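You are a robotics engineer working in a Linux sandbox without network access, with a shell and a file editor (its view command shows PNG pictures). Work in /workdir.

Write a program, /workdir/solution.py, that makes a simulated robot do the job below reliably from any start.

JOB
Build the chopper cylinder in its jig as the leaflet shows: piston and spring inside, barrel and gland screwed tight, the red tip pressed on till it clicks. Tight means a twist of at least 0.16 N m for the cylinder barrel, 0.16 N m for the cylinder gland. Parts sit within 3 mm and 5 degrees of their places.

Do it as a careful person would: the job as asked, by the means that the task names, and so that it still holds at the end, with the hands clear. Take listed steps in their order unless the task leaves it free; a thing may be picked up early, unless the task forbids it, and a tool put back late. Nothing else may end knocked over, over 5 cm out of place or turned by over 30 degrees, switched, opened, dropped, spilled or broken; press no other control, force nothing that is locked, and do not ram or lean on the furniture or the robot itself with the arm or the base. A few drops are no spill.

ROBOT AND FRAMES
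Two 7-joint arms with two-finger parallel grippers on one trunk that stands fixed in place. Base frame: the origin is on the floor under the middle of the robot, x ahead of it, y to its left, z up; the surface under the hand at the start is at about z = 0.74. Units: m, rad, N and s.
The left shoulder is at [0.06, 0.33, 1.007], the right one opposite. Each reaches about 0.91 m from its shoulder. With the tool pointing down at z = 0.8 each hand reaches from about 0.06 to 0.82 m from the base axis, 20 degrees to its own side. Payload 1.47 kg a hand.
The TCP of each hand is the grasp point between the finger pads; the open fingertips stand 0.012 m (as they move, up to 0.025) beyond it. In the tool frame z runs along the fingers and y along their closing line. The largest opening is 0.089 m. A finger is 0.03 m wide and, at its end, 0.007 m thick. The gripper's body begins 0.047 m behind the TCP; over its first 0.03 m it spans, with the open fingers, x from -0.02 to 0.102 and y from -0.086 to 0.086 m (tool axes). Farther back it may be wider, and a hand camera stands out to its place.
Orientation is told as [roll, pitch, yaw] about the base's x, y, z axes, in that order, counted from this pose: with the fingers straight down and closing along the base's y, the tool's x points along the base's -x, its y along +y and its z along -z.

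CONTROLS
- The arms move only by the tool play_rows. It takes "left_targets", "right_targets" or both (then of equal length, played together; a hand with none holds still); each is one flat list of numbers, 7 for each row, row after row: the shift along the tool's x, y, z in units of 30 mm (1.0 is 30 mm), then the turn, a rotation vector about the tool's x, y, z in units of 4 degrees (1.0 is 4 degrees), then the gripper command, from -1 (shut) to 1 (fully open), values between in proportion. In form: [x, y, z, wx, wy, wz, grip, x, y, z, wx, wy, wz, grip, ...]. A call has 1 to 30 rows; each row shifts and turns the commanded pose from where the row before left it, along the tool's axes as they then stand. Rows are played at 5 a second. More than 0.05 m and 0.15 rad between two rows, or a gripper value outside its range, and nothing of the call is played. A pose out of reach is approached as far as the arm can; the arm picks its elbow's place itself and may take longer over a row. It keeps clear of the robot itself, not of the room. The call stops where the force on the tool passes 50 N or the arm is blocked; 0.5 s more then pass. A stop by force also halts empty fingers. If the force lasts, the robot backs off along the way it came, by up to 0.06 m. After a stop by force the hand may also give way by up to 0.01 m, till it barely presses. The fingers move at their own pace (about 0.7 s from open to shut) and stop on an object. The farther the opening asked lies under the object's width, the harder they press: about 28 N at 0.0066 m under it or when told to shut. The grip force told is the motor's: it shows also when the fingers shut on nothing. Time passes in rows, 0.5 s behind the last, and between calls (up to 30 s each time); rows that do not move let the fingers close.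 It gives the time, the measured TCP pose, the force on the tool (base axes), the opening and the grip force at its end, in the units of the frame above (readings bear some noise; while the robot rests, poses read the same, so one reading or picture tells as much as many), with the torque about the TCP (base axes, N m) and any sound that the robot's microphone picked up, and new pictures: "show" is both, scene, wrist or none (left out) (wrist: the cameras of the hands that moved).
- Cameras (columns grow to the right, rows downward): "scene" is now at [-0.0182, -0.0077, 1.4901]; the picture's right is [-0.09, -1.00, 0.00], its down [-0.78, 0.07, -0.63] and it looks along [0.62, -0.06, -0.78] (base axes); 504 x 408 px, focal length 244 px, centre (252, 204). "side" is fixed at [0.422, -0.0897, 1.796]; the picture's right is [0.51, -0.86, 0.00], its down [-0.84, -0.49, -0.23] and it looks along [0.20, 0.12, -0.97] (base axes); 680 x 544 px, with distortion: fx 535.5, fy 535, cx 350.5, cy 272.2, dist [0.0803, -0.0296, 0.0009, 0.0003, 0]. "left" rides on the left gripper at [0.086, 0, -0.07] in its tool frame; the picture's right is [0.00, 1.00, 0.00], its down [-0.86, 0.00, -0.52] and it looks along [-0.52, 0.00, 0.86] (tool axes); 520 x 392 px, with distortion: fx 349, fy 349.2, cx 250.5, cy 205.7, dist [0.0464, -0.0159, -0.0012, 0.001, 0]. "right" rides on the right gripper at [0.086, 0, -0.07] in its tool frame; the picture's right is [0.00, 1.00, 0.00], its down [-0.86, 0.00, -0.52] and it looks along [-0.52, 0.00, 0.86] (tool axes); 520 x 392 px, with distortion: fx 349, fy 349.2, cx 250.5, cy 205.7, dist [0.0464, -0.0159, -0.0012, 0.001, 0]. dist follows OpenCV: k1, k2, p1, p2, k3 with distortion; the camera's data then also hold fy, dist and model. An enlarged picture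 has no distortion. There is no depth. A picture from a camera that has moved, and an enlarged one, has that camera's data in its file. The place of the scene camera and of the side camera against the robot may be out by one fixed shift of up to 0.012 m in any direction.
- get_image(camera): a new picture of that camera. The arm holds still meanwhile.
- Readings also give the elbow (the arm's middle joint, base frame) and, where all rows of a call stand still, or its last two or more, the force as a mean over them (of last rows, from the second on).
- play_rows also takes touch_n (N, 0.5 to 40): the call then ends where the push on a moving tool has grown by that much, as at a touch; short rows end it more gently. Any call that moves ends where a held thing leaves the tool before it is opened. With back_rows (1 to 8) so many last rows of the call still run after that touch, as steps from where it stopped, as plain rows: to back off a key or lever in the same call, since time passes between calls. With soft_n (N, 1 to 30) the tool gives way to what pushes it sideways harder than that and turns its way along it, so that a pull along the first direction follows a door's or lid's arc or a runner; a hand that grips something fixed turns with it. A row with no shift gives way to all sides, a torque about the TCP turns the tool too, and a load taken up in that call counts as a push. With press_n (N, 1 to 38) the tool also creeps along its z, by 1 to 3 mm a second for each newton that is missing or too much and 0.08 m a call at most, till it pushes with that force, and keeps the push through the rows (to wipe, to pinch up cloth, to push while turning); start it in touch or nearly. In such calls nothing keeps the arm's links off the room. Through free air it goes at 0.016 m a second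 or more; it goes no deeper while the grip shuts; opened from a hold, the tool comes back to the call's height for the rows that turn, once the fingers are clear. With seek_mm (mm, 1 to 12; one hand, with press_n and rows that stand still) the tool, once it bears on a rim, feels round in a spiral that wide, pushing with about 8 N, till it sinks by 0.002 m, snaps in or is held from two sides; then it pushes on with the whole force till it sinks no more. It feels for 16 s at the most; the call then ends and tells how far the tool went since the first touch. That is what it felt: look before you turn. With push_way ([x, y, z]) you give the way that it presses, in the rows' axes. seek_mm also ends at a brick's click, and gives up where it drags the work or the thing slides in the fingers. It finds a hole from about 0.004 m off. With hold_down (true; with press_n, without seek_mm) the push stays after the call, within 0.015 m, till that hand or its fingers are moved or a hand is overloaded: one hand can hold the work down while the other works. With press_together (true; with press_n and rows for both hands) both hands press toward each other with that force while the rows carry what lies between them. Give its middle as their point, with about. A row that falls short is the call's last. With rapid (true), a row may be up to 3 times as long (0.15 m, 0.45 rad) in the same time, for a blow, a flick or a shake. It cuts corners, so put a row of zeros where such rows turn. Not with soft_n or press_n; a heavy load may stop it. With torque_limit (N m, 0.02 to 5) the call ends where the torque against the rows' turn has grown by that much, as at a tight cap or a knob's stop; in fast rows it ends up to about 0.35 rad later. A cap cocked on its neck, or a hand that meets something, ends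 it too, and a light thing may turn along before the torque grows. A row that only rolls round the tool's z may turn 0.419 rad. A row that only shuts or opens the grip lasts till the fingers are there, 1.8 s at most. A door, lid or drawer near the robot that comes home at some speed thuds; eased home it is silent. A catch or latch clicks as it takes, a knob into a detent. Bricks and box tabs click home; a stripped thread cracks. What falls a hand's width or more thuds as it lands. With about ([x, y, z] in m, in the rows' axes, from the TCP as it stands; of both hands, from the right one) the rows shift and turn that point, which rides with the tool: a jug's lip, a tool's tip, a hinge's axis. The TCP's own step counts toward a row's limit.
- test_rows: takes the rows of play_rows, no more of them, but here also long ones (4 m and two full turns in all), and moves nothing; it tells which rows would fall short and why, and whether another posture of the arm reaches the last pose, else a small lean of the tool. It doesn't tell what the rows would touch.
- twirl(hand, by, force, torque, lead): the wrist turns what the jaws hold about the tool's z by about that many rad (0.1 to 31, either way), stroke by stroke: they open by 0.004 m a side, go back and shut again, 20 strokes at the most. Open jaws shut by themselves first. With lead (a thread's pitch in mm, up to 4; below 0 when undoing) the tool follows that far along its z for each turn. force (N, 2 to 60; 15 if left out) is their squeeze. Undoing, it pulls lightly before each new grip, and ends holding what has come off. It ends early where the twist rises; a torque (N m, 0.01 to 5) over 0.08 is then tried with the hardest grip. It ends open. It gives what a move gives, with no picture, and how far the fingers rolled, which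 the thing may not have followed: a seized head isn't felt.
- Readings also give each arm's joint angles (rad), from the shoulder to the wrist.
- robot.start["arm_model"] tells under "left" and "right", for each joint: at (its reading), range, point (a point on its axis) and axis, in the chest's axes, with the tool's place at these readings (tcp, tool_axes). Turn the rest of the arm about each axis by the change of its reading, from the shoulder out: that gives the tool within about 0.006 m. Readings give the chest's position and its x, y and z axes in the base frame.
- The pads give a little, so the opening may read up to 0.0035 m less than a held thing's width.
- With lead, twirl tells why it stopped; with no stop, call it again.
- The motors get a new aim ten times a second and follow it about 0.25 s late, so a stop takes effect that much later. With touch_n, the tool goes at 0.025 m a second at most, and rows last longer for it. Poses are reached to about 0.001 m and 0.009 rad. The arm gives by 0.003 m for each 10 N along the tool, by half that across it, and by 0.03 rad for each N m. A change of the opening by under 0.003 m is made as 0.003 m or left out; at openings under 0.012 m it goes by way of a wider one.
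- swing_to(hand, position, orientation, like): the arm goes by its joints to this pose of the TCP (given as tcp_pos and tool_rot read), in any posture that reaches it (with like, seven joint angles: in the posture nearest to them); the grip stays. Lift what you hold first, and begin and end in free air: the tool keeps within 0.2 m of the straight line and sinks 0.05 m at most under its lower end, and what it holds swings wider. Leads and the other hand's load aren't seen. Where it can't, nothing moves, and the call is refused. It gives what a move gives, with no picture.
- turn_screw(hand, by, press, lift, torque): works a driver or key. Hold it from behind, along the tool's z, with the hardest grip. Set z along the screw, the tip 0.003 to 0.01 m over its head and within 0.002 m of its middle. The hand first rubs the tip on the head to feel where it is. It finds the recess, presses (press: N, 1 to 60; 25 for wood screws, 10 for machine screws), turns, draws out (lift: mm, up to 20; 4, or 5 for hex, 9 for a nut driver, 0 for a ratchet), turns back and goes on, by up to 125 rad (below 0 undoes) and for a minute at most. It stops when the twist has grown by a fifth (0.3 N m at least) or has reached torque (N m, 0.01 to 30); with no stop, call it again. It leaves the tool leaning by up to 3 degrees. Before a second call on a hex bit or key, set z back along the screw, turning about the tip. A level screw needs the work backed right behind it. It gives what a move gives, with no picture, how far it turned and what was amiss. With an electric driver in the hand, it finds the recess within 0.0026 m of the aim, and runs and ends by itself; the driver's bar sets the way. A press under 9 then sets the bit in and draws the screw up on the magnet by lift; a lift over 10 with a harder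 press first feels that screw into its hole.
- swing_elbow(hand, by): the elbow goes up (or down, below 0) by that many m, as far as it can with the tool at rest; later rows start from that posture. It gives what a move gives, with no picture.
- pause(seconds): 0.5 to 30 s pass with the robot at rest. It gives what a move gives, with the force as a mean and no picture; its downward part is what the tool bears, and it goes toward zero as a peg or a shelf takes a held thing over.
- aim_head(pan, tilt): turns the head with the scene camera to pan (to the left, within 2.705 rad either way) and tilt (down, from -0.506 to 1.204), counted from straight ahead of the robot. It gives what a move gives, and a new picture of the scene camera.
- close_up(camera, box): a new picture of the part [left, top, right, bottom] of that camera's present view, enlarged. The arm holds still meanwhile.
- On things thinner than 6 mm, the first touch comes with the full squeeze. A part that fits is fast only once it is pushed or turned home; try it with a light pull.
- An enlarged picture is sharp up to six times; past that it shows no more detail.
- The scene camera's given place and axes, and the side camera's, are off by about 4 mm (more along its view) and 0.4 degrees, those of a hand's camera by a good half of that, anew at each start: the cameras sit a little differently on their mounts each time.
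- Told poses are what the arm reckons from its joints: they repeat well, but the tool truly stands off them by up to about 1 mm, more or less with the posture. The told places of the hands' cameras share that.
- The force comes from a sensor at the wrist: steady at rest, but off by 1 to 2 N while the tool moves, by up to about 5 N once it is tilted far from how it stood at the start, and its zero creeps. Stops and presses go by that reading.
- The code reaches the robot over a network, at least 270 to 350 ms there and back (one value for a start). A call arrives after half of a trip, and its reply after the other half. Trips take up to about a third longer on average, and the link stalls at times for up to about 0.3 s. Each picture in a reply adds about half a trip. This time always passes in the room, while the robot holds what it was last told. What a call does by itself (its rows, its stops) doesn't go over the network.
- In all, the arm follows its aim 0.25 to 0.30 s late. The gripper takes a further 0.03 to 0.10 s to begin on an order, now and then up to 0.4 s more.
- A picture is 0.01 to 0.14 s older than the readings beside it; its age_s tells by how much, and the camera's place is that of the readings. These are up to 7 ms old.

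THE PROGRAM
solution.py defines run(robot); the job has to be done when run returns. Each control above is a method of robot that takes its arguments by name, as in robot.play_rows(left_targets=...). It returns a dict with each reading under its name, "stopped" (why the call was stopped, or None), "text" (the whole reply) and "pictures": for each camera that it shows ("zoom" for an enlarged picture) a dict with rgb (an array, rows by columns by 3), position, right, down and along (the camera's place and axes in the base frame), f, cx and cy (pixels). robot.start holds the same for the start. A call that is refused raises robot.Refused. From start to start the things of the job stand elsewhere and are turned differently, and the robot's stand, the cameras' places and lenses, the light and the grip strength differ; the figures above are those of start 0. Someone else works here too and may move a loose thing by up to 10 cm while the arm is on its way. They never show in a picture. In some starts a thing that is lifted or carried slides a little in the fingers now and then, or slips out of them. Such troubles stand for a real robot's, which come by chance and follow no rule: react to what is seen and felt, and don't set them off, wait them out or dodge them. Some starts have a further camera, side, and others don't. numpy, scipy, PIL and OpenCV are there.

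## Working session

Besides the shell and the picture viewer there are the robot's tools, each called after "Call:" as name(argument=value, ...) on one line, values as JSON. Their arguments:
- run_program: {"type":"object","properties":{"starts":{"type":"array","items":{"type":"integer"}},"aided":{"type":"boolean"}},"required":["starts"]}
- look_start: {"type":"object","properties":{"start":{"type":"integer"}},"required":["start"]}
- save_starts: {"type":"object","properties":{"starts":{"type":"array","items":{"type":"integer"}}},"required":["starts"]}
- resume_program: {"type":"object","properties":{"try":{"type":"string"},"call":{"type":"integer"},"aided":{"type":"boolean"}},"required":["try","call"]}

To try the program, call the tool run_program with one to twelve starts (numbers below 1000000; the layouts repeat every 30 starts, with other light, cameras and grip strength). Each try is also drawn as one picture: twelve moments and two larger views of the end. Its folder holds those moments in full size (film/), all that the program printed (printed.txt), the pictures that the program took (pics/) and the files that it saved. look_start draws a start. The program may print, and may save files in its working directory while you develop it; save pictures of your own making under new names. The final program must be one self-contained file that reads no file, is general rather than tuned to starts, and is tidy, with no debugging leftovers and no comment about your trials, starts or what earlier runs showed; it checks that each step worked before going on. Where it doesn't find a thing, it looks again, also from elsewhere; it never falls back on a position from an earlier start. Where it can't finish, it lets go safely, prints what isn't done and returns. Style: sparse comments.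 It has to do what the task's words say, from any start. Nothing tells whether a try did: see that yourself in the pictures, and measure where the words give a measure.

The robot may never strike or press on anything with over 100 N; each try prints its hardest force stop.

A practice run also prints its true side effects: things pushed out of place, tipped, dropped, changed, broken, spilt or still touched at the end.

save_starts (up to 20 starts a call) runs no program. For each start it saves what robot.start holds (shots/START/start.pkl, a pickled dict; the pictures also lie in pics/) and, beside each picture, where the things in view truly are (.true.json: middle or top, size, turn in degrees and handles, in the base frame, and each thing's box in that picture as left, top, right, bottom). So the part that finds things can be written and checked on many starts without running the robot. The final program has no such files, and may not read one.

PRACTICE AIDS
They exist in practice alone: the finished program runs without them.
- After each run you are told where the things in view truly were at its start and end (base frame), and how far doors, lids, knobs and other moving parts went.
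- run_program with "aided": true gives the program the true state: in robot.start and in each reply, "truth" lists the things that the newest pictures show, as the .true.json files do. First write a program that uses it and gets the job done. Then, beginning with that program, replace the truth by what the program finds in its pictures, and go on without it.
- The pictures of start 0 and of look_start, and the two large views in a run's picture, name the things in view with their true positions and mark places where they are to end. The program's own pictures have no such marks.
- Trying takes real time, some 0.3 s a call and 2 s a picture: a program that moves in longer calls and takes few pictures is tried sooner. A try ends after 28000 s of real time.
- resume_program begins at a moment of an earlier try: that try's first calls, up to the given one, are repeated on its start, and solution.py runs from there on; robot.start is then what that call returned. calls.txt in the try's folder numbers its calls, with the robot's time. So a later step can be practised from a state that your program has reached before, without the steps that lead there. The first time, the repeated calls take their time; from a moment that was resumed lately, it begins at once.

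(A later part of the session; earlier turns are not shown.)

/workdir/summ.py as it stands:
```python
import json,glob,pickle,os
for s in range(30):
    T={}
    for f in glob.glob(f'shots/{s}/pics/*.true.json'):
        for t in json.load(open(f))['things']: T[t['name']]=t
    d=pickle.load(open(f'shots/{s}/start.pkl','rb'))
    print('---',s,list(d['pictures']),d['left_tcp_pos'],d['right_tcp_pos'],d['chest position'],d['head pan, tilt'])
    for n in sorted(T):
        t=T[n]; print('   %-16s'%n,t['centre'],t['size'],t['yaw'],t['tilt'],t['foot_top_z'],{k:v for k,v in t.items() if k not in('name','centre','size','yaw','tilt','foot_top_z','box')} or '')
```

```bash
cd /workdir; cat src/4_job.py
```

```text
def upright_grip(name, low, yaw, lean):
    """Tool pose that grips a standing part with the lowest finger corner level with the point low on its axis."""
    R, bite = tool_axes(yaw, lean), 0.010
    pinch = low + UP * (bite * np.cos(lean) + 0.015 * abs(np.sin(lean)))
    return pinch - (finger_reach(PARTS[name].width) - bite) * R[:, 2], R


def grips(name, pose):
    """Tool poses that take a part, in one set for each lean."""
    part = PARTS[name]
    if stance(pose) != "lying":
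        low = pose.base + (UP * part.bare if stance(pose) == "upright" else pose.axis * (part.height - 0.003))
        for lean in np.radians([0, -7, 7, -14, 14, -21, 21, -28, 28]):
            yield lean, [upright_grip(name, low, yaw, lean) for yaw in YAWS]
        return
    pinch = pose.base + part.waist * pose.axis
    for side, lean in product((0, np.pi), np.radians([30, 24, 18, 9, 0, -12, -24])):
        bite = min(0.014, (pinch[2] - TABLE - 0.002 - 0.015 * abs(np.sin(lean))) / np.cos(lean))
        R = tool_axes(np.arctan2(pose.axis[1], pose.axis[0]) + side, lean)
        if bite > 0.002:
            yield lean, [(pinch - (finger_reach(part.width) - bite) * R[:, 2], R)]


def in_hand(name, pose, p, R):
    """A part's pose in the tool frame once the jaws have centred it, counted from its handier end."""
    held = Pose((pose.base - p) @ R * [1, 0, 1], unit(pose.axis @ R * [1, 0, 1]))
    return min(held, reversed_pose(name, held), key=landing) if name in REVERSIBLE else held


def landing(held):
    """A cost for how a held part would come to rest on the bench, and the tool's lean for that."""
    options = []
    for quarters in range(-2, 3):
        wanted = upright_lean(held) - quarters * np.pi / 2
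        lean = np.clip(wanted, -1.15, 0.5)
        options.append((3 * abs(quarters) + 3 * abs(wanted - lean) + 9 * (abs(wanted - lean) > 0.43), lean))
    return min(options)


class Job:
    def __init__(self, robot):
        self.link, self.bench = Link(robot), Bench()
        self.hands = [Hand(self.link, self.bench, side) for side in ("left", "right")]
        self.scene, self.scene_shift = Camera(self.link, "scene"), np.zeros(3)
        self.done = []

    def send(self, hand, q):
        """Takes one hand to a posture, with the other out of the way."""
        for other in self.hands:
            if other is not hand:
                other.park()
        hand.travel(q)

    def survey(self, pan=0.0):
        """Looks over the whole bench with the head; gives the names of the parts seen."""
        bench = self.bench
        for hand in self.hands:
            hand.park()
        lens = Lens.of(self.link.call("aim_head", pan=pan, tilt=0.85)["pictures"]["scene"])
        tiles = product(((0.6, bench.FAR), (bench.NEAR, 0.62)), ((-bench.SIDE, 0.01), (-0.01, bench.SIDE)))
        shots = [self.scene.shoot(lens.project(np.array(list(product(xs, ys, [TABLE]))))) for xs, ys in tiles]
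        view, centre = bench.stitch(shots, self.scene_shift), np.array([0.6, 0.0, TABLE])
        if bench.boss is None:
            boss = view.boss(centre)
            if not boss:
                return []
            bench.place_jig(view, boss[1])
        bench.chart(view)
        seen = {name: bench.spot(view, name, centre) for name in PARTS if name not in bench.built}
        bench.parts.update({name: pose for name, pose in seen.items() if pose})
        return [name for name, pose in seen.items() if pose]

    def calibrate(self, hand):
        """Looks at the boss from several sides to learn its place and the true mount of the hand's camera."""
        boss, sights, used = self.bench.boss, [], []
        yaws, leans = np.array(list(product(YAWS, np.radians([0, -12, 12, -24, 24])))).T
        axes = np.array([tool_axes(*a) for a in zip(yaws, leans)])
        for distance in (0.19, 0.10, 0.10, 0.19, 0.12, 0.16, 0.14):
            q, cost = hand.rate((boss - distance * axes[:, :, 2])[:, None], axes, hand.opening)
            cost += leans ** 2 + 0.5 * hand.effort(q) + sum(0.5 * (1 + np.cos(yaws - a)) ** 2 for a in used)
            best = np.argmin(cost)
            if len(sights) == 4 or np.isinf(cost[best]):
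                continue
            used.append(yaws[best])
            self.send(hand, q[best])
            wide = hand.view().boss(boss)
            view = wide and hand.view(ring_points([(0.032, -0.004)], Pose(wide[1], UP)))
            found = wide and view.boss(wide[1])
            if found:
                sights.append((view.lens, found[0]))
                boss = found[1]
        if len(sights) < 3:
            raise Trouble(f"the {hand.side} hand's camera does not find the jig")

        def residual(x):
            pose = Pose(np.r_[boss[:2] + x[:2], BOSS_TOP], UP)
            misfits = [lens.corrected(x[2:]).misfit(hull, BOSS, pose) / 1.5 for lens, hull in sights]
            return np.concatenate([*misfits, x[2:4] / 0.002, x[4:] / 0.004])

        x = least_squares(residual, np.zeros(8), x_scale=0.002).x
        hand.boss, hand.camera.error = np.r_[boss[:2] + x[:2], BOSS_TOP], x[2:]

    def prepare(self):
        for pan in (0.0, 0.2, -0.2):
            if self.bench.boss is None:
                self.survey(pan)
        if self.bench.boss is None:
            raise Trouble("the jig is not in sight")
        for hand in self.hands:
            if hand.boss is None:
                hand.jaws(OPEN)
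                self.calibrate(hand)
                self.scene_shift += hand.boss - self.bench.boss
                self.bench.shift(hand.boss - self.bench.boss)

    def look(self, hand, name):
        """Notes the loose parts in the hand's view; tells whether the named one is among them."""
        bench = self.bench
        p, R = hand.pose()
        view, near = hand.view(), p + R[:, 2] * (p[2] - TABLE) / -R[2, 2]
        seen = {other: bench.spot(view, other, near) for other in PARTS if other not in bench.built}
        for other, pose in seen.items():
            if pose and (other == name or np.linalg.norm(pose.base - bench.parts.get(other, pose).base) < 0.16):
                bench.parts[other] = pose
        return bool(seen[name])

    def measure(self, hand, name):
        """The exact pose of a part under the hand, or None if it is not where it was."""
        expected = self.bench.parts[name]
        view = hand.view(ring_points([(r + 0.012, z) for r, z in PARTS[name].outline], expected))
        pose = self.bench.spot(view, name, expected.base)
        seal = view.seal(pose) if pose and name == "gland" else None
        if seal is not None:
            pose = view.lens.fit(seal, SEAL, lambda x: resting(name, x, UP), pose.base[:2])[1]
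        if pose:
            self.bench.parts[name] = pose
            if np.linalg.norm(middle(name, pose) - middle(name, expected)) < 0.007:
                return pose if abs(pose.axis @ expected.axis) > 0.985 else None

    def search(self, name):
        """Looks for a part with the head, then with the hands from all over the bench."""
        if name in self.survey():
            return
        places = [np.array([x, y, TABLE]) for x, y in product((0.46, 0.62, 0.78), (-0.33, -0.11, 0.11, 0.33))]
        last = self.bench.parts.pop(name, None)
        if last:
            places = sorted([last.base, *places], key=lambda place: np.linalg.norm(place - last.base))
        axes = np.array([tool_axes(*a) for a in product(YAWS, (0.0, -0.25, 0.25, -0.5))])
        for place in places:
            hand = self.hands[0 if place[1] > 0 else 1]
            q, cost = hand.rate((place - 0.21 * axes[:, :, 2])[:, None], axes, hand.opening)
            if np.isfinite(cost.min()):
                self.send(hand, q[np.argmin(cost + hand.effort(q))])
                if self.look(hand, name):
                    return
        raise Trouble(f"the {name} is nowhere to be seen")

    def entry(self, hand, name, held):
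        """The best way to bring a held part into place: cost, first posture, track and tool axes."""
        part, lean = PARTS[name], upright_lean(held)
        if abs(lean) > 0.55:
            return np.inf, None, None, None
        axes = np.array([tool_axes(yaw, lean) for yaw in YAWS])
        seat = hand.boss + UP * part.seat - axes @ held.base
        clear = 0.02 + (ROD_TOP if "piston" in self.bench.built else BOSS_TOP + part.rim)
        mouth = seat + UP * (clear - BOSS_TOP - part.seat)
        tracks = np.stack([mouth - axes[:, :, 2] * max(0.01, SAFE - clear) / np.cos(lean), mouth, seat], 1)
        q, cost = hand.rate(tracks, axes, part.width + 0.014, skip=[*self.bench.built, name])
        best = np.argmin(cost + (hand.effort(q) if hand.part else 0))
        return cost[best], q[best], tracks[best], axes[best]

    def choose_grip(self, name):
        """The hand, first posture, track and tool axes of the best way to take a part."""
        pose, options = self.bench.parts[name], []
        for hand, (lean, poses) in product(self.hands, grips(name, pose)):
            p, axes = (np.array(v) for v in zip(*poses))
            tracks = np.stack([p - axes[:, :, 2] * (SAFE - TABLE) / np.cos(lean), p], 1)
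            q, cost = hand.rate(tracks, axes, PARTS[name].width + 0.024, skip=[name])
            cost += hand.effort(q)
            best = np.argmin(cost)
            if np.isfinite(cost[best]):
                held = in_hand(name, pose, p[best], axes[best])
                onward = min(self.entry(hand, name, held)[0] + 2.5 * lean ** 2, 3.5 + landing(held)[0])
                options.append((cost[best] + onward, hand, q[best], tracks[best], axes[best]))
        if not options:
            raise Trouble(f"the {name} is out of reach")
        return min(options, key=lambda option: option[0])[1:]

    def pick(self, name):
        """Goes over a part, looks again from just above it, then takes and lifts it."""
        looker = pose = None
        for _ in range(9):
            if name not in self.bench.parts:
                self.search(name)
            hand, q, (hover, grip), R = self.choose_grip(name)
            hand.opening = PARTS[name].width + 0.024
            if hand is not looker or np.abs(q - hand.joints()).max() > 0.3:
                self.send(hand, q)
                looker = hand if self.look(hand, name) else self.search(name)
                continue
            top = ring_points(solid_rings(name), self.bench.parts[name])[:, 2].max()
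            above = grip - R[:, 2] * (top + 0.034 + 0.015 * abs(R[2, 0]) - grip[2]) / -R[2, 2]
            hand.play(hand.rows([(hover, R)]) + [hand.row()])
            hand.approach(above, R)
            pose = self.measure(hand, name)
            if pose:
                break
            hand.move(hover, R)
            looker = None
        if not pose:
            raise Trouble(f"the {name} can't be pinned down")
        grip, R = min((grip for _, poses in grips(name, pose) for grip in poses),
                      key=lambda grip: np.linalg.norm(grip[1] - R))
        hand.approach(grip, R)
        hand.jaws(0)
        if not hand.holds(name):
            raise Trouble(f"the fingers missed the {name}")
        hand.part, hand.held = name, in_hand(name, pose, *hand.pose())
        del self.bench.parts[name]
        hand.move(hover, R)
        return hand

    def put_down(self, hand):
        """Sets the held part on a free place that both hands reach, upright if the grip allows."""
        name, held, lean = hand.part, hand.held, landing(hand.held)[1]
        places = np.array(list(product(np.arange(0.40, 0.61, 0.04), np.arange(-0.16, 0.17, 0.04), [TABLE])))
        room = np.minimum(self.bench.clearance(places[:, None] + UP * 0.02, np.zeros(1)),
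                          self.bench.lookup(self.bench.top, places) - 0.04)
        price = np.maximum(0, 1 - room / 0.08) * 4 + 3 * np.linalg.norm(places[:, :2] - [0.5, 0], axis=1)
        keep = [i for i in np.argsort(price)[:16] if room[i] > 0.035]
        body = np.vstack([ring_points(solid_rings(name), held),
                          list(product((-0.018, 0.018), [0], [finger_reach(PARTS[name].width) + 0.002]))])
        height = -(body @ tool_axes(0, lean)[2]).min()
        axes = np.array([tool_axes(yaw, lean) for _ in keep for yaw in YAWS]).reshape(-1, 3, 3)
        rest = np.repeat(places[keep], len(YAWS), 0) - axes @ middle(name, held) * [1, 1, 0] + UP * height
        away = rest - axes[:, :, 2] * 0.06 + UP * 0.01
        tracks = np.stack([rest + UP * (SAFE - TABLE), rest, away, away + UP * 0.1], 1)
        q, cost = hand.rate(tracks, axes, PARTS[name].width + 0.024)
        cost += hand.effort(q) + np.repeat(price[keep], len(YAWS))
        if not np.isfinite(cost).any():
            raise Trouble(f"there is no free place for the {name}")
        best = np.argmin(cost)
        self.send(hand, q[best])
        hand.move(rest[best] + UP * 0.012, axes[best], touch_n=5)
        hand.move(rest[best] - UP * 0.012, axes[best], step=0.002, touch_n=3)
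        pose = hand.held_pose()
        axis = UP if pose.axis[2] > 0.7 else -UP if pose.axis[2] < -0.7 else unit(pose.axis * [1, 1, 0])
        hand.part, self.bench.parts[name] = None, resting(name, middle(name, pose)[:2], axis)
        hand.jaws(PARTS[name].width + 0.024)
        hand.play(hand.rows([(p, axes[best]) for p in tracks[best, 2:]]))

    def insert(self, hand):
        """Brings the held part into its place and lets go; tells whether it went in."""
        name, part = hand.part, PARTS[hand.part]
        cost, q, track, R = self.entry(hand, name, hand.held)
        if np.isinf(cost):
            return False
        hover, mouth, seat = track
        self.send(hand, q)
        hand.approach(mouth, R)

        def over(height):
            return hand.boss + UP * height - hand.pose()[1] @ hand.held.base

        def proud():
            return hand.held_pose().base[2] - BOSS_TOP - part.seat

        for height in (part.rim + 0.011, part.rim + 0.004, part.seat - (0.0 if name == "spring" else 0.004)):
            if hand.move(over(height), step=0.002, touch_n=3):
                break
        if proud() > 0.002:
            hand.press(8, rows=8)
        if proud() > 0.0025:
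            hand.press(8, rows=2, seek_mm=4)
        seated = proud() < 0.0025
        if seated:
            if name == "tip":
                hand.heard = ""
                hand.press(18, rows=10)
            hand.part, self.bench.parts[name] = None, Pose(hand.boss + UP * part.home, UP)
            self.bench.built.append(name)
            hand.jaws(part.width + 0.014)
        p, R = hand.pose()
        hand.play(hand.rows([(np.r_[p[:2], mouth[2]], R), (hover, R)], step=0.01))
        return seated

    def choose_sweep(self, name):
        """The hand, first posture, first yaw, span and lean of the best stroke around a threaded part."""
        part, options = PARTS[name], []
        yaws = np.linspace(0, -2 * np.pi, 48, endpoint=False)
        for hand, lean in product(self.hands, np.radians([0, -6, 6, -12, 12, -18, 18])):
            low = hand.boss + UP * (part.seat + part.bare - 0.002)
            p, axes = (np.array(v) for v in zip(*[upright_grip(name, low, yaw, lean) for yaw in yaws]))
            q, cost = hand.rate(np.stack([p - 0.07 * axes[:, :, 2], p], 1), axes, part.width + 0.014, self.bench.built)
            for first, steps in product(range(48), (20, 16, 12, 8, 5)):
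                window = (first + np.arange(steps + 1)) % 48
                if np.abs(np.diff(q[window], axis=0)).max() < 0.5:
                    price = cost[window].mean() + 0.3 * cost[window].max() + 4 * lean ** 2 + 8 / steps
                    price += 0.5 * hand.effort(q[[first]])[0]
                    options.append((price, hand, q[first], yaws[first], steps * 2 * np.pi / 48, lean))
        best = min(options, key=lambda option: option[0])
        if np.isinf(best[0]):
            raise Trouble(f"no hand has room to turn the {name}")
        return best[1:]

    def screw(self, name):
        """Turns a part down its thread stroke by stroke, then tightens it in small steps by the twist felt."""
        part = PARTS[name]
        hand, q, yaw, span, lean = self.choose_sweep(name)
        low = hand.boss + UP * (part.seat + part.bare - 0.002)

        def at(angle):
            return upright_grip(name, low - UP * PITCH * angle / (2 * np.pi), yaw - angle, lean)

        def angle():
            x = hand.pose()[1][:, 0]
            return (yaw - np.arctan2(-x[1], -x[0]) + 1.0) % (2 * np.pi) - 1.0

        def arc(goal):
            return hand.rows([at(a) for a in np.linspace(angle(), goal, int(abs(goal - angle()) / 0.135) + 2)[1:]])

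        def twist():
            return (hand.read("torque") + np.cross(hand.pose()[0] - low, hand.read("contact_force")))[2]

        self.send(hand, q)
        hand.jaws(part.width + 0.014)
        hand.approach(*at(0))
        turned, snug, peak = 0.0, False, 0.0
        while turned < 6 * 2 * np.pi:
            idle = twist()
            hand.jaws(0)
            if not hand.holds(name):
                raise Trouble(f"the {name} is not where it should be turned")
            if snug:
                peak = 0.0
                for step in np.arange(0.05, min(span, 0.7), 0.05):
                    hand.move(*at(angle() + 0.05))
                    peak = max(peak, twist() - idle)
                    if peak > TWIST_AIMED or (step > 0.22 and peak < 0.06):
                        break
                snug = peak > 0.06
            else:
                snug = hand.play(arc(span), torque_limit=0.1)
            turned += max(angle(), 0.5)
            hand.jaws(part.width + 0.014)
            if peak > 1.25 * TWIST_NEEDED:
                break
            hand.play(arc(0))
        p, R = hand.pose()
        hand.move(p - 0.07 * R[:, 2])
        if peak <= 1.25 * TWIST_NEEDED:
            raise Trouble(f"the {name} does not come tight")

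    def click(self):
        """Presses on the tip with shut fingers till it has clicked home."""
        options = []
        for hand, lean in product(self.hands, np.radians([0, -8, 8, -16, 16, -24])):
            axes = np.array([tool_axes(yaw, lean) for yaw in YAWS])
            corner = [0.012 * np.sign(lean), 0, finger_reach(0)]
            home = hand.boss + UP * (PARTS["tip"].home + PARTS["tip"].height + 0.003 * abs(lean)) - axes @ corner
            q, cost = hand.rate(np.stack([home + UP * 0.03, home], 1), axes, 0.0, self.bench.built)
            best = np.argmin(cost + hand.effort(q))
            options.append((cost[best] + 5 * lean ** 2, hand, q[best], home[best], axes[best]))
        cost, hand, q, home, R = min(options, key=lambda option: option[0])
        if np.isinf(cost):
            raise Trouble("no hand has room to press the tip")
        self.send(hand, q)
        hand.jaws(0)
        hand.approach(home + UP * 0.012, R)
        hand.move(home - UP * 0.004, R, step=0.002, touch_n=3)
        hand.heard = ""
        for force in (20, 29, 38):
            if "snap" not in hand.heard:
                hand.press(force, rows=8)
        hand.move(home + UP * 0.012, R, step=0.005)
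        touched = hand.move(home - UP * 0.004, R, step=0.002, touch_n=3)
        proud = hand.pose()[0][2] - home[2]
        hand.move(home + UP * 0.03, R)
        if not touched or (proud > 0.003 and "snap" not in hand.heard):
            raise Trouble("the tip has not clicked home")

    def fit(self, name):
        while name not in self.bench.built:
            hand = self.pick(name)
            if self.insert(hand):
                break
            self.put_down(hand)
            self.relays += 1
            if self.relays > 8:
                raise Trouble(f"the {name} won't go in")
        if name in ("barrel", "gland"):
            self.screw(name)
        if name == "tip" and not any("snap" in hand.heard for hand in self.hands):
            self.click()

    def let_go(self):
        """Sets down what is held and lifts the hands off the work."""
        for hand in self.hands:
            if not hand.part:
                hand.jaws(max(hand.opening, hand.read("gripper_width") + 0.014))
            p, R = hand.pose()
            if p[2] < SAFE + 0.08:
                hand.move(p + (UP if hand.part else -R[:, 2]) * (SAFE + 0.08 - p[2]), touch_n=8)
            if hand.part:
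                self.put_down(hand)

    def attempt(self, step, *arguments):
        for tries_left in range(5, -1, -1):
            try:
                self.let_go() if tries_left < 5 else None
                return step(*arguments)
            except Trouble as trouble:
                if not tries_left:
                    raise
                print(f"{trouble}; trying again")

    def build(self):
        self.attempt(self.prepare)
        for name in PARTS:
            self.relays = 0
            self.attempt(self.fit, name)
            self.done.append(name)


def run(robot):
    job = Job(robot)
    try:
        job.build()
        print("The cylinder is built.")
    except Trouble as trouble:
        print(f"Stopped: {trouble}. Not done: {', '.join(name for name in PARTS if name not in job.done)}.")
        job.let_go()
    for hand in job.hands:
        hand.park()
```

```bash
cd /workdir; cat dev/lib.py dev/dbg.py dev/inhand_log.py dev/sumlog.py dev/ed.py build.sh; ls dev pics shots | head -100; cat start0/pics/*.true.json 2>/dev/null | head -50
```

```text
exec(open('/workdir/src/1_geometry.py').read()+open('/workdir/src/2_vision.py').read()+open('/workdir/src/3_hand.py').read()+open('/workdir/src/4_job.py').read())
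import pickle,glob,sys,time,json
np.set_printoptions(precision=2,suppress=True,linewidth=200)
NAMES={'barrel': 'cylinder barrel', 'piston': 'piston with rod', 'spring': 'return spring', 'gland': 'cylinder gland', 'tip': 'rod tip', 'foot': 'cylinder foot'}
def recs(d):
    out=[];gains={}
    with open(d+'/rec.pkl','rb') as f:
        while True:
            try: r=pickle.load(f)
            except EOFError: break
            r['rgb']=cv2.imdecode(r['png'],1)[...,::-1]; r['lens']=Lens(*r['lens']); r['run']=d.split('/')[-1]
            r['wide']=r['camera']!='scene' and r['lens'].f<400
            if r['wide'] or r['camera'] not in gains: gains[r['camera']]=white_balance(r['rgb'])
            r['gains']=gains[r['camera']]; r['T']={k:t for k,v in NAMES.items() for t in (r['truth'] or []) if t['name']==v}
            out.append(r)
    return out
def runs(p): return sorted(glob.glob(f'/workdir/runs/{p}*'),key=lambda s:(s.split('/')[-1][:3],int(s.split('start')[-1])))
def view(r,corrected=True):
    e=r['error'][r['camera']] if corrected and r['camera']!='scene' and r['error'] else np.zeros(6)
    return View(r['rgb'],r['lens'].corrected(e),r['gains'])
def tool(r,side=None):
    s=side or r['camera']; return np.array(r['read'][s+'_tcp_pos']),Rotation.from_euler('xyz',r['read'][s+'_tool_rot']).as_matrix()@TOOL_DOWN
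def montage(ims,cols,size=(260,196),out='/workdir/m.png'):
    ims=[cv2.resize(np.ascontiguousarray(i),size,interpolation=cv2.INTER_AREA) for i in ims]
    while len(ims)%cols: ims.append(ims[0]*0)
    cv2.imwrite(out,np.vstack([np.hstack(ims[i:i+cols]) for i in range(0,len(ims),cols)])[...,::-1])


# ---- development logging ----
import pickle, time, traceback
np.set_printoptions(precision=4, suppress=True, linewidth=200)
_log = open('log.txt', 'w', buffering=1)
_rec = open('rec.pkl', 'wb')
_names = {'barrel': 'cylinder barrel', 'piston': 'piston with rod', 'spring': 'return spring', 'gland': 'cylinder gland', 'tip': 'rod tip', 'foot': 'cylinder foot'}
_state = dict(n=0, truth={}, tag='')
def say(*a): print(*a, file=_log)
def _call(self, tool, **k):
    try:
        reply = getattr(self.robot, tool)(**k)
    except self.robot.Refused as e:
        say('      refused', tool, e); raise
    self.readings.update(reply); _state['n'] += 1
    for t in reply.get('truth') or []:
        _state['truth'][t['name']] = dict(t, n=_state['n'])
    side = k.get('hand') or ('left' if 'left_targets' in k else 'right' if 'right_targets' in k else None)
    if side:
        r = self.readings
        extra = [x for x in reply['text'].split('\n') if not x.startswith(('time', 'left_', 'right_', 'chest', 'head', 'left joints', 'right joints', 'stops so far'))]
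        opts = {a: b for a, b in k.items() if a in ('touch_n', 'press_n', 'seek_mm', 'torque_limit')}
        say(f"      [{_state['n']}] {r['time']} {tool[:5]} {side[0]} n={len(k.get(side + '_targets', [])) // 7} {opts or ''} p={r[side + '_tcp_pos']} F={r[side + '_contact_force']} Tz={r[side + '_torque'][2]} w={r[side + '_gripper_width']}", ' | '.join(e[:150] for e in extra))
    for cam, pic in (reply.get('pictures') or {}).items():
        if cam == 'zoom':
            pickle.dump(dict(n=_state['n'], tag=_state['tag'], camera=k.get('camera'), png=cv2.imencode('.png', pic['rgb'][..., ::-1])[1], lens=tuple(Lens.of(pic)), truth=reply.get('truth'),
                             read={a: b for a, b in self.readings.items() if a not in ('pictures', 'text', 'arm_model', 'truth')}, error=_state.get('job') and {h.side: h.camera.error for h in _state['job'].hands},
                             held=_state.get('job') and {h.side: h.part and (h.part, tuple(h.held)) for h in _state['job'].hands}), _rec); _rec.flush()
            say(f"      [{_state['n']}] picture {k.get('camera')} {_state['tag']}")
    return reply
Link.call = _call
def truth_of(name):
    t = _state['truth'].get(_names[name])
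    return t if t and _state['n'] - t['n'] < 2 else None
def versus(name, pose):
    t = truth_of(name)
    if t is None or pose is None: return ''
    return f"true {t['centre']} tilt {t['tilt']} yaw {t['yaw']} err_mm {((middle(name, pose) - t['centre']) * 1000).round(1)} axis {pose.axis.round(2)}"
def wrap(cls, method, after=None):
    inner = getattr(cls, method)
    def outer(self, *a, **k):
        label = ' '.join(x.side if isinstance(x, Hand) else x for x in a if isinstance(x, (Hand, str)))
        old, _state['tag'] = _state['tag'], f'{method} {label}'
        if cls is Job: _state['job'] = self
        say(f'> {method} {label}'); t = time.process_time()
        try:
            out = inner(self, *a, **k)
        except Trouble as e:
            say(f'! {method}: {e}'); raise
        finally:
            _state['tag'] = old
        if after: say(f'< {method} {label} ({time.process_time() - t:.1f}s)', after(self, out, *a))
        return out
    setattr(cls, method, outer)
def _lean(R): return np.degrees(np.arctan2(-R[2, 0], -R[2, 2])).round()
def _yaw(R): return np.degrees(np.arctan2(R[1, 1], R[0, 1]) - np.pi / 2).round() % 360
wrap(Job, 'survey', lambda s, o, *a: '\n'.join([str(o) + str(s.bench.boss) + str(s.bench.jig_axes[:, 0] if s.bench.boss is not None else '')] + [f'    {n} {versus(n, p)}' for n, p in s.bench.parts.items()]))
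wrap(Job, 'calibrate', lambda s, o, h: f"boss {h.boss} error {h.camera.error * 1000} foot {(_state['truth'].get('cylinder foot') or {}).get('centre')}")
wrap(Job, 'look', lambda s, o, h, n: f'{o} {versus(n, s.bench.parts.get(n))}')
wrap(Job, 'measure', lambda s, o, h, n: f'{bool(o)} {versus(n, s.bench.parts.get(n))}')
wrap(Job, 'choose_grip', lambda s, o, n: f'{o[0].side} yaw {_yaw(o[3])} lean {_lean(o[3])} q {o[1].round(2)}')
wrap(Job, 'choose_sweep', lambda s, o, n: f'{o[0].side} {np.degrees(o[2:]).round()} q {o[1].round(2)}')
for m in ('search', 'pick', 'put_down', 'screw', 'click', 'let_go'): wrap(Job, m)
wrap(Job, 'insert', lambda s, o, h: o)
_run = run
def run(robot):
    pickle.dump({k: v for k, v in robot.start.items()}, open('start.pkl', 'wb'))
    try:
        _run(robot)
    except Exception:
        say(traceback.format_exc()); raise
def _peek(hand, tag):
    if hand.part:
        old, _state['tag'] = _state['tag'], f'inhand {hand.side} {hand.part} {tag}'
        hand.view(ring_points([(r + 0.012, z) for r, z in PARTS[hand.part].outline], hand.held_pose()))
        say('  inhand', tag, hand.part, versus(hand.part, hand.held_pose())); _state['tag'] = old
_move, _travel = Hand.move, Hand.travel
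def _move2(self, *a, **k):
    if self.part and _state['tag'].startswith('pick'):
        _peek(self, 'gripped'); out = _move(self, *a, **k); _peek(self, 'lifted'); return out
    return _move(self, *a, **k)
def _travel2(self, goal):
    _travel(self, goal); _peek(self, 'carried')
Hand.move, Hand.travel = _move2, _travel2
import sys,re,glob
import numpy as np
for d in sorted(glob.glob(f'/workdir/runs/{sys.argv[1]}*'),key=lambda s:(s.split('/')[-1][:3],int(s.split('start')[-1]))):
    L=open(d+'/log.txt').read().split('\n'); out=[]; cur=''
    for i,l in enumerate(L):
        if l.startswith('> '): cur=l[2:] if not l.startswith(('> choose','> look','> measure')) else cur
        if l.startswith('!'): out.append(l[:90])
        if 'seek_mm' in l: out.append('SEEK '+cur+' '+re.sub(r'.*w=[\d.]+','',l)[:170])
        if 'heard' in l: out.append(cur+':'+re.search(r'heard[^|]*',l).group(0).strip()+(' @'+re.search(r"press_n': \d+",l).group(0)[10:] if 'press_n' in l else ''))
        m=re.match(r'  inhand (\w+) (\w+) true .* tilt (\d+) .*err_mm \[(.*?)\]',l)
        if m:
            e=np.array(m.group(4).split(),float)
            if np.abs(e).max()>2.3 or 3<int(m.group(3))<86: out.append(f'inhand {m.group(1)} {m.group(2)} tilt {m.group(3)} {e}')
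        if l.startswith('> screw'):
            j=i+1
            while j<len(L) and not (L[j].startswith(('> pick','> let_go','> click'))): j+=1
            T=[float(re.search(r'Tz=(\S+)',x).group(1)) for x in L[i:j] if 'Tz=' in x]
            n=sum('torque_limit' in x for x in L[i:j]); sw=[x for x in L[i:j] if x.startswith('< choose_sweep')][0]
            out.append(f"{l[8:]} {re.search(r'(left|right) (.*?\])',sw).group(0)} strokes {n} peak {max(T)}")
        if l.startswith('< measure') and 'False' in l: out.append('MOVED? '+l[10:110])
        if "{'press_n': 8}" in l: out.append('nudge '+[x for x in L[:i] if x.startswith('> pick')][-1][7:])
        if l.startswith('> click'): out.append('click')
        if l.startswith('> search'): out.append(l[2:])
        if l.startswith('Traceback'): out.append('TRACEBACK '+L[-3][:100])
    print(d.split('/')[-1],'; '.join(out))
def edit(f,*pairs):
    p='/workdir/src/'+f; s=open(p).read()
    for a,b in pairs:
        if isinstance(a,tuple):
            i=s.index(a[0]); j=s.index(a[1],i+1) if a[1] else len(s); s=s[:i]+b+s[j:]
        else:
            assert s.count(a)==1,(s.count(a),a); s=s.replace(a,b)
    open(p,'w').write(s)
#!/bin/sh
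cd /workdir
cat src/1_geometry.py src/2_vision.py src/3_hand.py src/4_job.py > core.py
cat core.py "$@" > solution.py
python3 -m py_compile solution.py && wc -l solution.py
dev:
dbg.py
e1.py
e2.py
e3.py
e4.py
e5.py
e6.py
e7.py
ed.py
inhand_log.py
k.py
lib.py
sumlog.py
survey_only.py
t1.py
t2.py
t3.py
t4.py
t5.py
v.py
x0.py

pics:

shots:
0
1
10
11
12
13
14
15
16
17
18
19
2
20
21
22
23
24
25
26
27
28
29
3
4
5
6
7
8
9
```

View /workdir/start0/pics/000_scene.png

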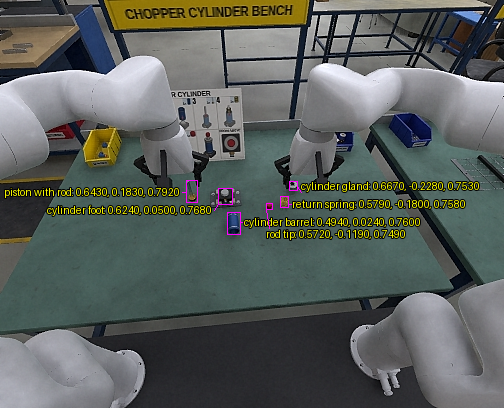

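```bash
cd /workdir; ls runs/001* runs/002* runs/003* | head -80; python3 summ.py | head -80
```

```text
runs/003_start0:
calls.txt
film
film.png
pics
printed.txt
solution.py
--- 0 ['scene', 'right', 'left', 'side'] [0.4381, 0.149, 1.0467] [0.4262, -0.1792, 1.027] [0.0, -0.0, 1.007] [-0.093, 0.895]
   cylinder barrel  [0.494, 0.024, 0.76] [0.04, 0.04, 0.07] -179.0 90 [0.74, 0.78] 
   cylinder foot    [0.624, 0.05, 0.768] [0.054, 0.067, 0.032] -90.0 0 [0.752, 0.784] 
   cylinder gland   [0.667, -0.228, 0.753] [0.044, 0.044, 0.026] -167.0 0 [0.74, 0.765] 
   piston with rod  [0.643, 0.183, 0.792] [0.031, 0.031, 0.104] 67.0 0 [0.74, 0.844] 
   return spring    [0.579, -0.18, 0.758] [0.028, 0.028, 0.036] 35.0 0 [0.74, 0.776] 
   rod tip          [0.572, -0.119, 0.749] [0.022, 0.022, 0.018] 23.0 0 [0.74, 0.758] 
--- 1 ['scene', 'right', 'left', 'side'] [0.3862, 0.2562, 1.0713] [0.4431, -0.1334, 1.0447] [-0.0002, 0.0001, 1.007] [0.161, 0.852]
   cylinder barrel  [0.721, 0.212, 0.76] [0.04, 0.04, 0.07] -52.0 90 [0.74, 0.78] 
   cylinder foot    [0.623, 0.1, 0.768] [0.054, 0.067, 0.032] -90.0 0 [0.752, 0.784] 
   cylinder gland   [0.724, -0.06, 0.753] [0.044, 0.044, 0.026] 8.0 0 [0.74, 0.765] 
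   piston with rod  [0.54, 0.318, 0.792] [0.031, 0.031, 0.104] -147.0 0 [0.74, 0.844] 
   return spring    [0.522, 0.096, 0.758] [0.028, 0.028, 0.036] -89.0 0 [0.74, 0.776] 
   rod tip          [0.613, -0.089, 0.749] [0.022, 0.022, 0.018] -11.0 0 [0.74, 0.758] 
--- 2 ['scene', 'right', 'left', 'side'] [0.3672, 0.1358, 1.0965] [0.3161, -0.6381, 1.0854] [-0.0001, -0.0002, 1.007] [-0.058, 0.831]
   cylinder barrel  [0.57, -0.005, 0.76] [0.04, 0.04, 0.07] 168.0 90 [0.74, 0.78] 
   cylinder gland   [0.763, -0.287, 0.753] [0.044, 0.044, 0.026] -124.0 0 [0.74, 0.765] 
   piston with rod  [0.673, 0.071, 0.792] [0.031, 0.031, 0.104] 33.0 0 [0.74, 0.844] 
   return spring    [0.695, -0.296, 0.758] [0.028, 0.028, 0.036] -95.0 0 [0.74, 0.776] 
   rod tip          [0.803, 0.034, 0.749] [0.022, 0.022, 0.018] -35.0 0 [0.74, 0.758] 
--- 3 ['scene', 'right', 'left', 'side'] [0.299, 0.6514, 0.998] [0.374, -0.1163, 1.0945] [0.0, -0.0001, 1.0071] [0.398, 0.934]
   cylinder barrel  [0.76, 0.175, 0.76] [0.04, 0.04, 0.07] -171.0 90 [0.74, 0.78] 
   cylinder gland   [0.635, -0.031, 0.753] [0.044, 0.044, 0.026] 127.0 0 [0.74, 0.765] 
   piston with rod  [0.622, 0.267, 0.792] [0.031, 0.031, 0.104] -60.0 0 [0.74, 0.844] 
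   return spring    [0.72, 0.325, 0.758] [0.028, 0.028, 0.036] -44.0 0 [0.74, 0.776] 
   rod tip          [0.657, -0.145, 0.749] [0.022, 0.022, 0.018] 28.0 0 [0.74, 0.758] 
--- 4 ['scene', 'right', 'left', 'side'] [0.4089, 0.217, 1.0673] [0.3687, -0.1307, 1.0742] [-0.0, -0.0001, 1.007] [0.056, 0.915]
   cylinder barrel  [0.426, 0.122, 0.76] [0.04, 0.04, 0.07] 47.0 90 [0.74, 0.78] 
   cylinder foot    [0.624, 0.05, 0.768] [0.054, 0.067, 0.032] -90.0 0 [0.752, 0.784] 
   cylinder gland   [0.737, -0.018, 0.753] [0.044, 0.044, 0.026] -67.0 0 [0.74, 0.765] 
   piston with rod  [0.631, 0.191, 0.792] [0.031, 0.031, 0.104] 42.0 0 [0.74, 0.844] 
   return spring    [0.633, -0.162, 0.758] [0.028, 0.028, 0.036] -132.0 0 [0.74, 0.776] 
   rod tip          [0.525, -0.155, 0.749] [0.022, 0.022, 0.018] -3.0 0 [0.74, 0.758] 
--- 5 ['scene', 'right', 'left', 'side'] [0.4403, 0.3027, 1.0069] [0.4323, -0.166, 1.0569] [0.0, 0.0, 1.007] [0.262, 0.885]
   cylinder barrel  [0.549, 0.328, 0.76] [0.04, 0.04, 0.07] -54.0 90 [0.74, 0.78] 
   cylinder foot    [0.674, 0.1, 0.768] [0.054, 0.067, 0.032] -90.0 0 [0.752, 0.784] 
   cylinder gland   [0.589, 0.222, 0.753] [0.044, 0.044, 0.026] -2.0 0 [0.74, 0.765] 
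   piston with rod  [0.521, -0.061, 0.792] [0.031, 0.031, 0.104] 32.0 0 [0.74, 0.844] 
   return spring    [0.64, -0.003, 0.758] [0.028, 0.028, 0.036] -152.0 0 [0.74, 0.776] 
   rod tip          [0.702, -0.112, 0.749] [0.022, 0.022, 0.018] -149.0 0 [0.74, 0.758] 
--- 6 ['scene', 'right', 'left', 'side'] [0.4132, 0.209, 1.0317] [0.4527, -0.0942, 1.0518] [-0.0, 0.0, 1.0068] [0.232, 0.923]
   cylinder barrel  [0.519, 0.01, 0.76] [0.04, 0.04, 0.07] 8.0 90 [0.74, 0.78] 
   cylinder foot    [0.624, 0.05, 0.768] [0.054, 0.067, 0.032] -90.0 0 [0.752, 0.784] 
   cylinder gland   [0.611, 0.157, 0.753] [0.044, 0.044, 0.026] 173.0 0 [0.74, 0.765] 
   leaflet          [0.834, -0.029, 0.873] [0.42, 0.193, 0.265] -82.0 0 [0.74, 1.005] 
   piston with rod  [0.505, 0.075, 0.792] [0.031, 0.031, 0.104] 47.0 0 [0.74, 0.844] 
   return spring    [0.596, 0.229, 0.758] [0.028, 0.028, 0.036] -76.0 0 [0.74, 0.776] 
   rod tip          [0.652, -0.049, 0.749] [0.022, 0.022, 0.018] 133.0 0 [0.74, 0.758] 
--- 7 ['scene', 'right', 'left', 'side'] [0.4658, 0.2576, 1.0446] [0.4356, -0.1574, 1.0725] [0.0002, 0.0001, 1.007] [0.12, 0.831]
   cylinder barrel  [0.582, 0.095, 0.76] [0.04, 0.04, 0.07] 59.0 90 [0.74, 0.78] 
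   cylinder foot    [0.674, 0.1, 0.768] [0.054, 0.067, 0.032] -90.0 0 [0.752, 0.784] 
   cylinder gland   [0.708, -0.186, 0.753] [0.044, 0.044, 0.026] 172.0 0 [0.74, 0.765] 
   piston with rod  [0.654, 0.331, 0.792] [0.031, 0.031, 0.104] 171.0 0 [0.74, 0.844] 
   return spring    [0.673, 0.218, 0.758] [0.028, 0.028, 0.036] -173.0 0 [0.74, 0.776] 
   rod tip          [0.719, -0.029, 0.749] [0.022, 0.022, 0.018] -180.0 0 [0.74, 0.758] 
--- 8 ['scene', 'right', 'left', 'side'] [0.3735, 0.1175, 1.0695] [0.4035, -0.227, 1.0685] [0.0, -0.0, 1.0071] [-0.047, 0.867]
   cylinder barrel  [0.558, 0.193, 0.76] [0.04, 0.04, 0.07] -142.0 90 [0.74, 0.78] 
   cylinder foot    [0.623, 0.0, 0.768] [0.054, 0.067, 0.032] -90.0 0 [0.752, 0.784] 
   cylinder gland   [0.571, -0.164, 0.753] [0.044, 0.044, 0.026] -158.0 0 [0.74, 0.765] 
   piston with rod  [0.756, -0.189, 0.792] [0.031, 0.031, 0.104] -66.0 0 [0.74, 0.844] 
   return spring    [0.497, -0.136, 0.758] [0.028, 0.028, 0.036] -43.0 0 [0.74, 0.776] 
   rod tip          [0.437, 0.028, 0.749] [0.022, 0.022, 0.018] -107.0 0 [0.74, 0.758] 
--- 9 ['scene', 'right', 'left', 'side'] [0.3523, 0.1705, 1.1028] [0.3773, -0.1054, 1.091] [-0.0001, 0.0002, 1.0069] [0.157, 0.878]
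   cylinder barrel  [0.688, 0.19, 0.76] [0.04, 0.04, 0.07] -114.0 90 [0.74, 0.78] 
   cylinder foot    [0.623, 0.05, 0.768] [0.054, 0.067, 0.032] -90.0 0 [0.752, 0.784] 
   cylinder gland   [0.712, -0.121, 0.753] [0.044, 0.044, 0.026] 44.0 0 [0.74, 0.765] 
   piston with rod  [0.5, 0.047, 0.792] [0.031, 0.031, 0.104] 127.0 0 [0.74, 0.844] 
   return spring    [0.722, -0.003, 0.758] [0.028, 0.028, 0.036] -125.0 0 [0.74, 0.776] 
   rod tip          [0.736, 0.1, 0.749] [0.022, 0.022, 0.018] -124.0 0 [0.74, 0.758] 
--- 10 ['scene', 'right', 'left', 'side'] [0.4264, 0.1801, 1.0656] [0.4347, -0.1583, 1.03] [-0.0, -0.0001, 1.007] [-0.065, 0.913]
   cylinder barrel  [0.43, 0.157, 0.76] [0.04, 0.04, 0.07] -159.0 90 [0.74, 0.78] 
   cylinder foot    [0.624, 0.05, 0.768] [0.054, 0.067, 0.032] -90.0 0 [0.752, 0.784] 
   cylinder gland   [0.759, -0.193, 0.753] [0.044, 0.044, 0.026] 146.0 0 [0.74, 0.765] 
   piston with rod  [0.783, 0.104, 0.792] [0.031, 0.031, 0.104] -10.0 0 [0.74, 0.844] 
   return spring    [0.577, -0.177, 0.758] [0.028, 0.028, 0.036] -51.0 0 [0.74, 0.776] 
   rod tip          [0.54, -0.104, 0.749] [0.022, 0.022, 0.018] 175.0 0 [0.74, 0.758] 
--- 11 ['scene', 'right', 'left', 'side'] [0.3876, 0.0562, 1.0911] [0.3826, -0.2604, 1.1045] [-0.0001, -0.0, 1.0071] [-0.047, 0.862]
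   cylinder barrel  [0.669, -0.162, 0.76] [0.04, 0.04, 0.07] 117.0 90 [0.74, 0.78] 
   cylinder foot    [0.623, -0.05, 0.768] [0.054, 0.067, 0.032] -90.0 0 [0.752, 0.784] 
   cylinder gland   [0.501, -0.212, 0.753] [0.044, 0.044, 0.026] -18.0 0 [0.74, 0.765] ls: cannot access 'runs/001*': No such file or directory
ls: cannot access 'runs/002*': No such file or directory
Traceback (most recent call last):
  File "/workdir/summ.py", line 9, in <module>
    t=T[n]; print('   %-16s'%n,t['centre'],t['size'],t['yaw'],t['tilt'],t['foot_top_z'],{k:v for k,v in t.items() if k not in('name','centre','size','yaw','tilt','foot_top_z','box')} or '')
            ~~~~~^^^^^^^^^^^^^^^^^^^^^^^^^^^^^^^^^^^^^^^^^^^^^^^^^^^^^^^^^^^^^^^^^^^^^^^^^^^^^^^^^^^^^^^^^^^^^^^^^^^^^^^^^^^^^^^^^^^^^^^^^^^^^^^^^^^^^^^^^^^^^^^^^^^^^^^^^^^^^^^^^^^^^^^^^^^^
BrokenPipeError: [Errno 32] Broken pipe
```

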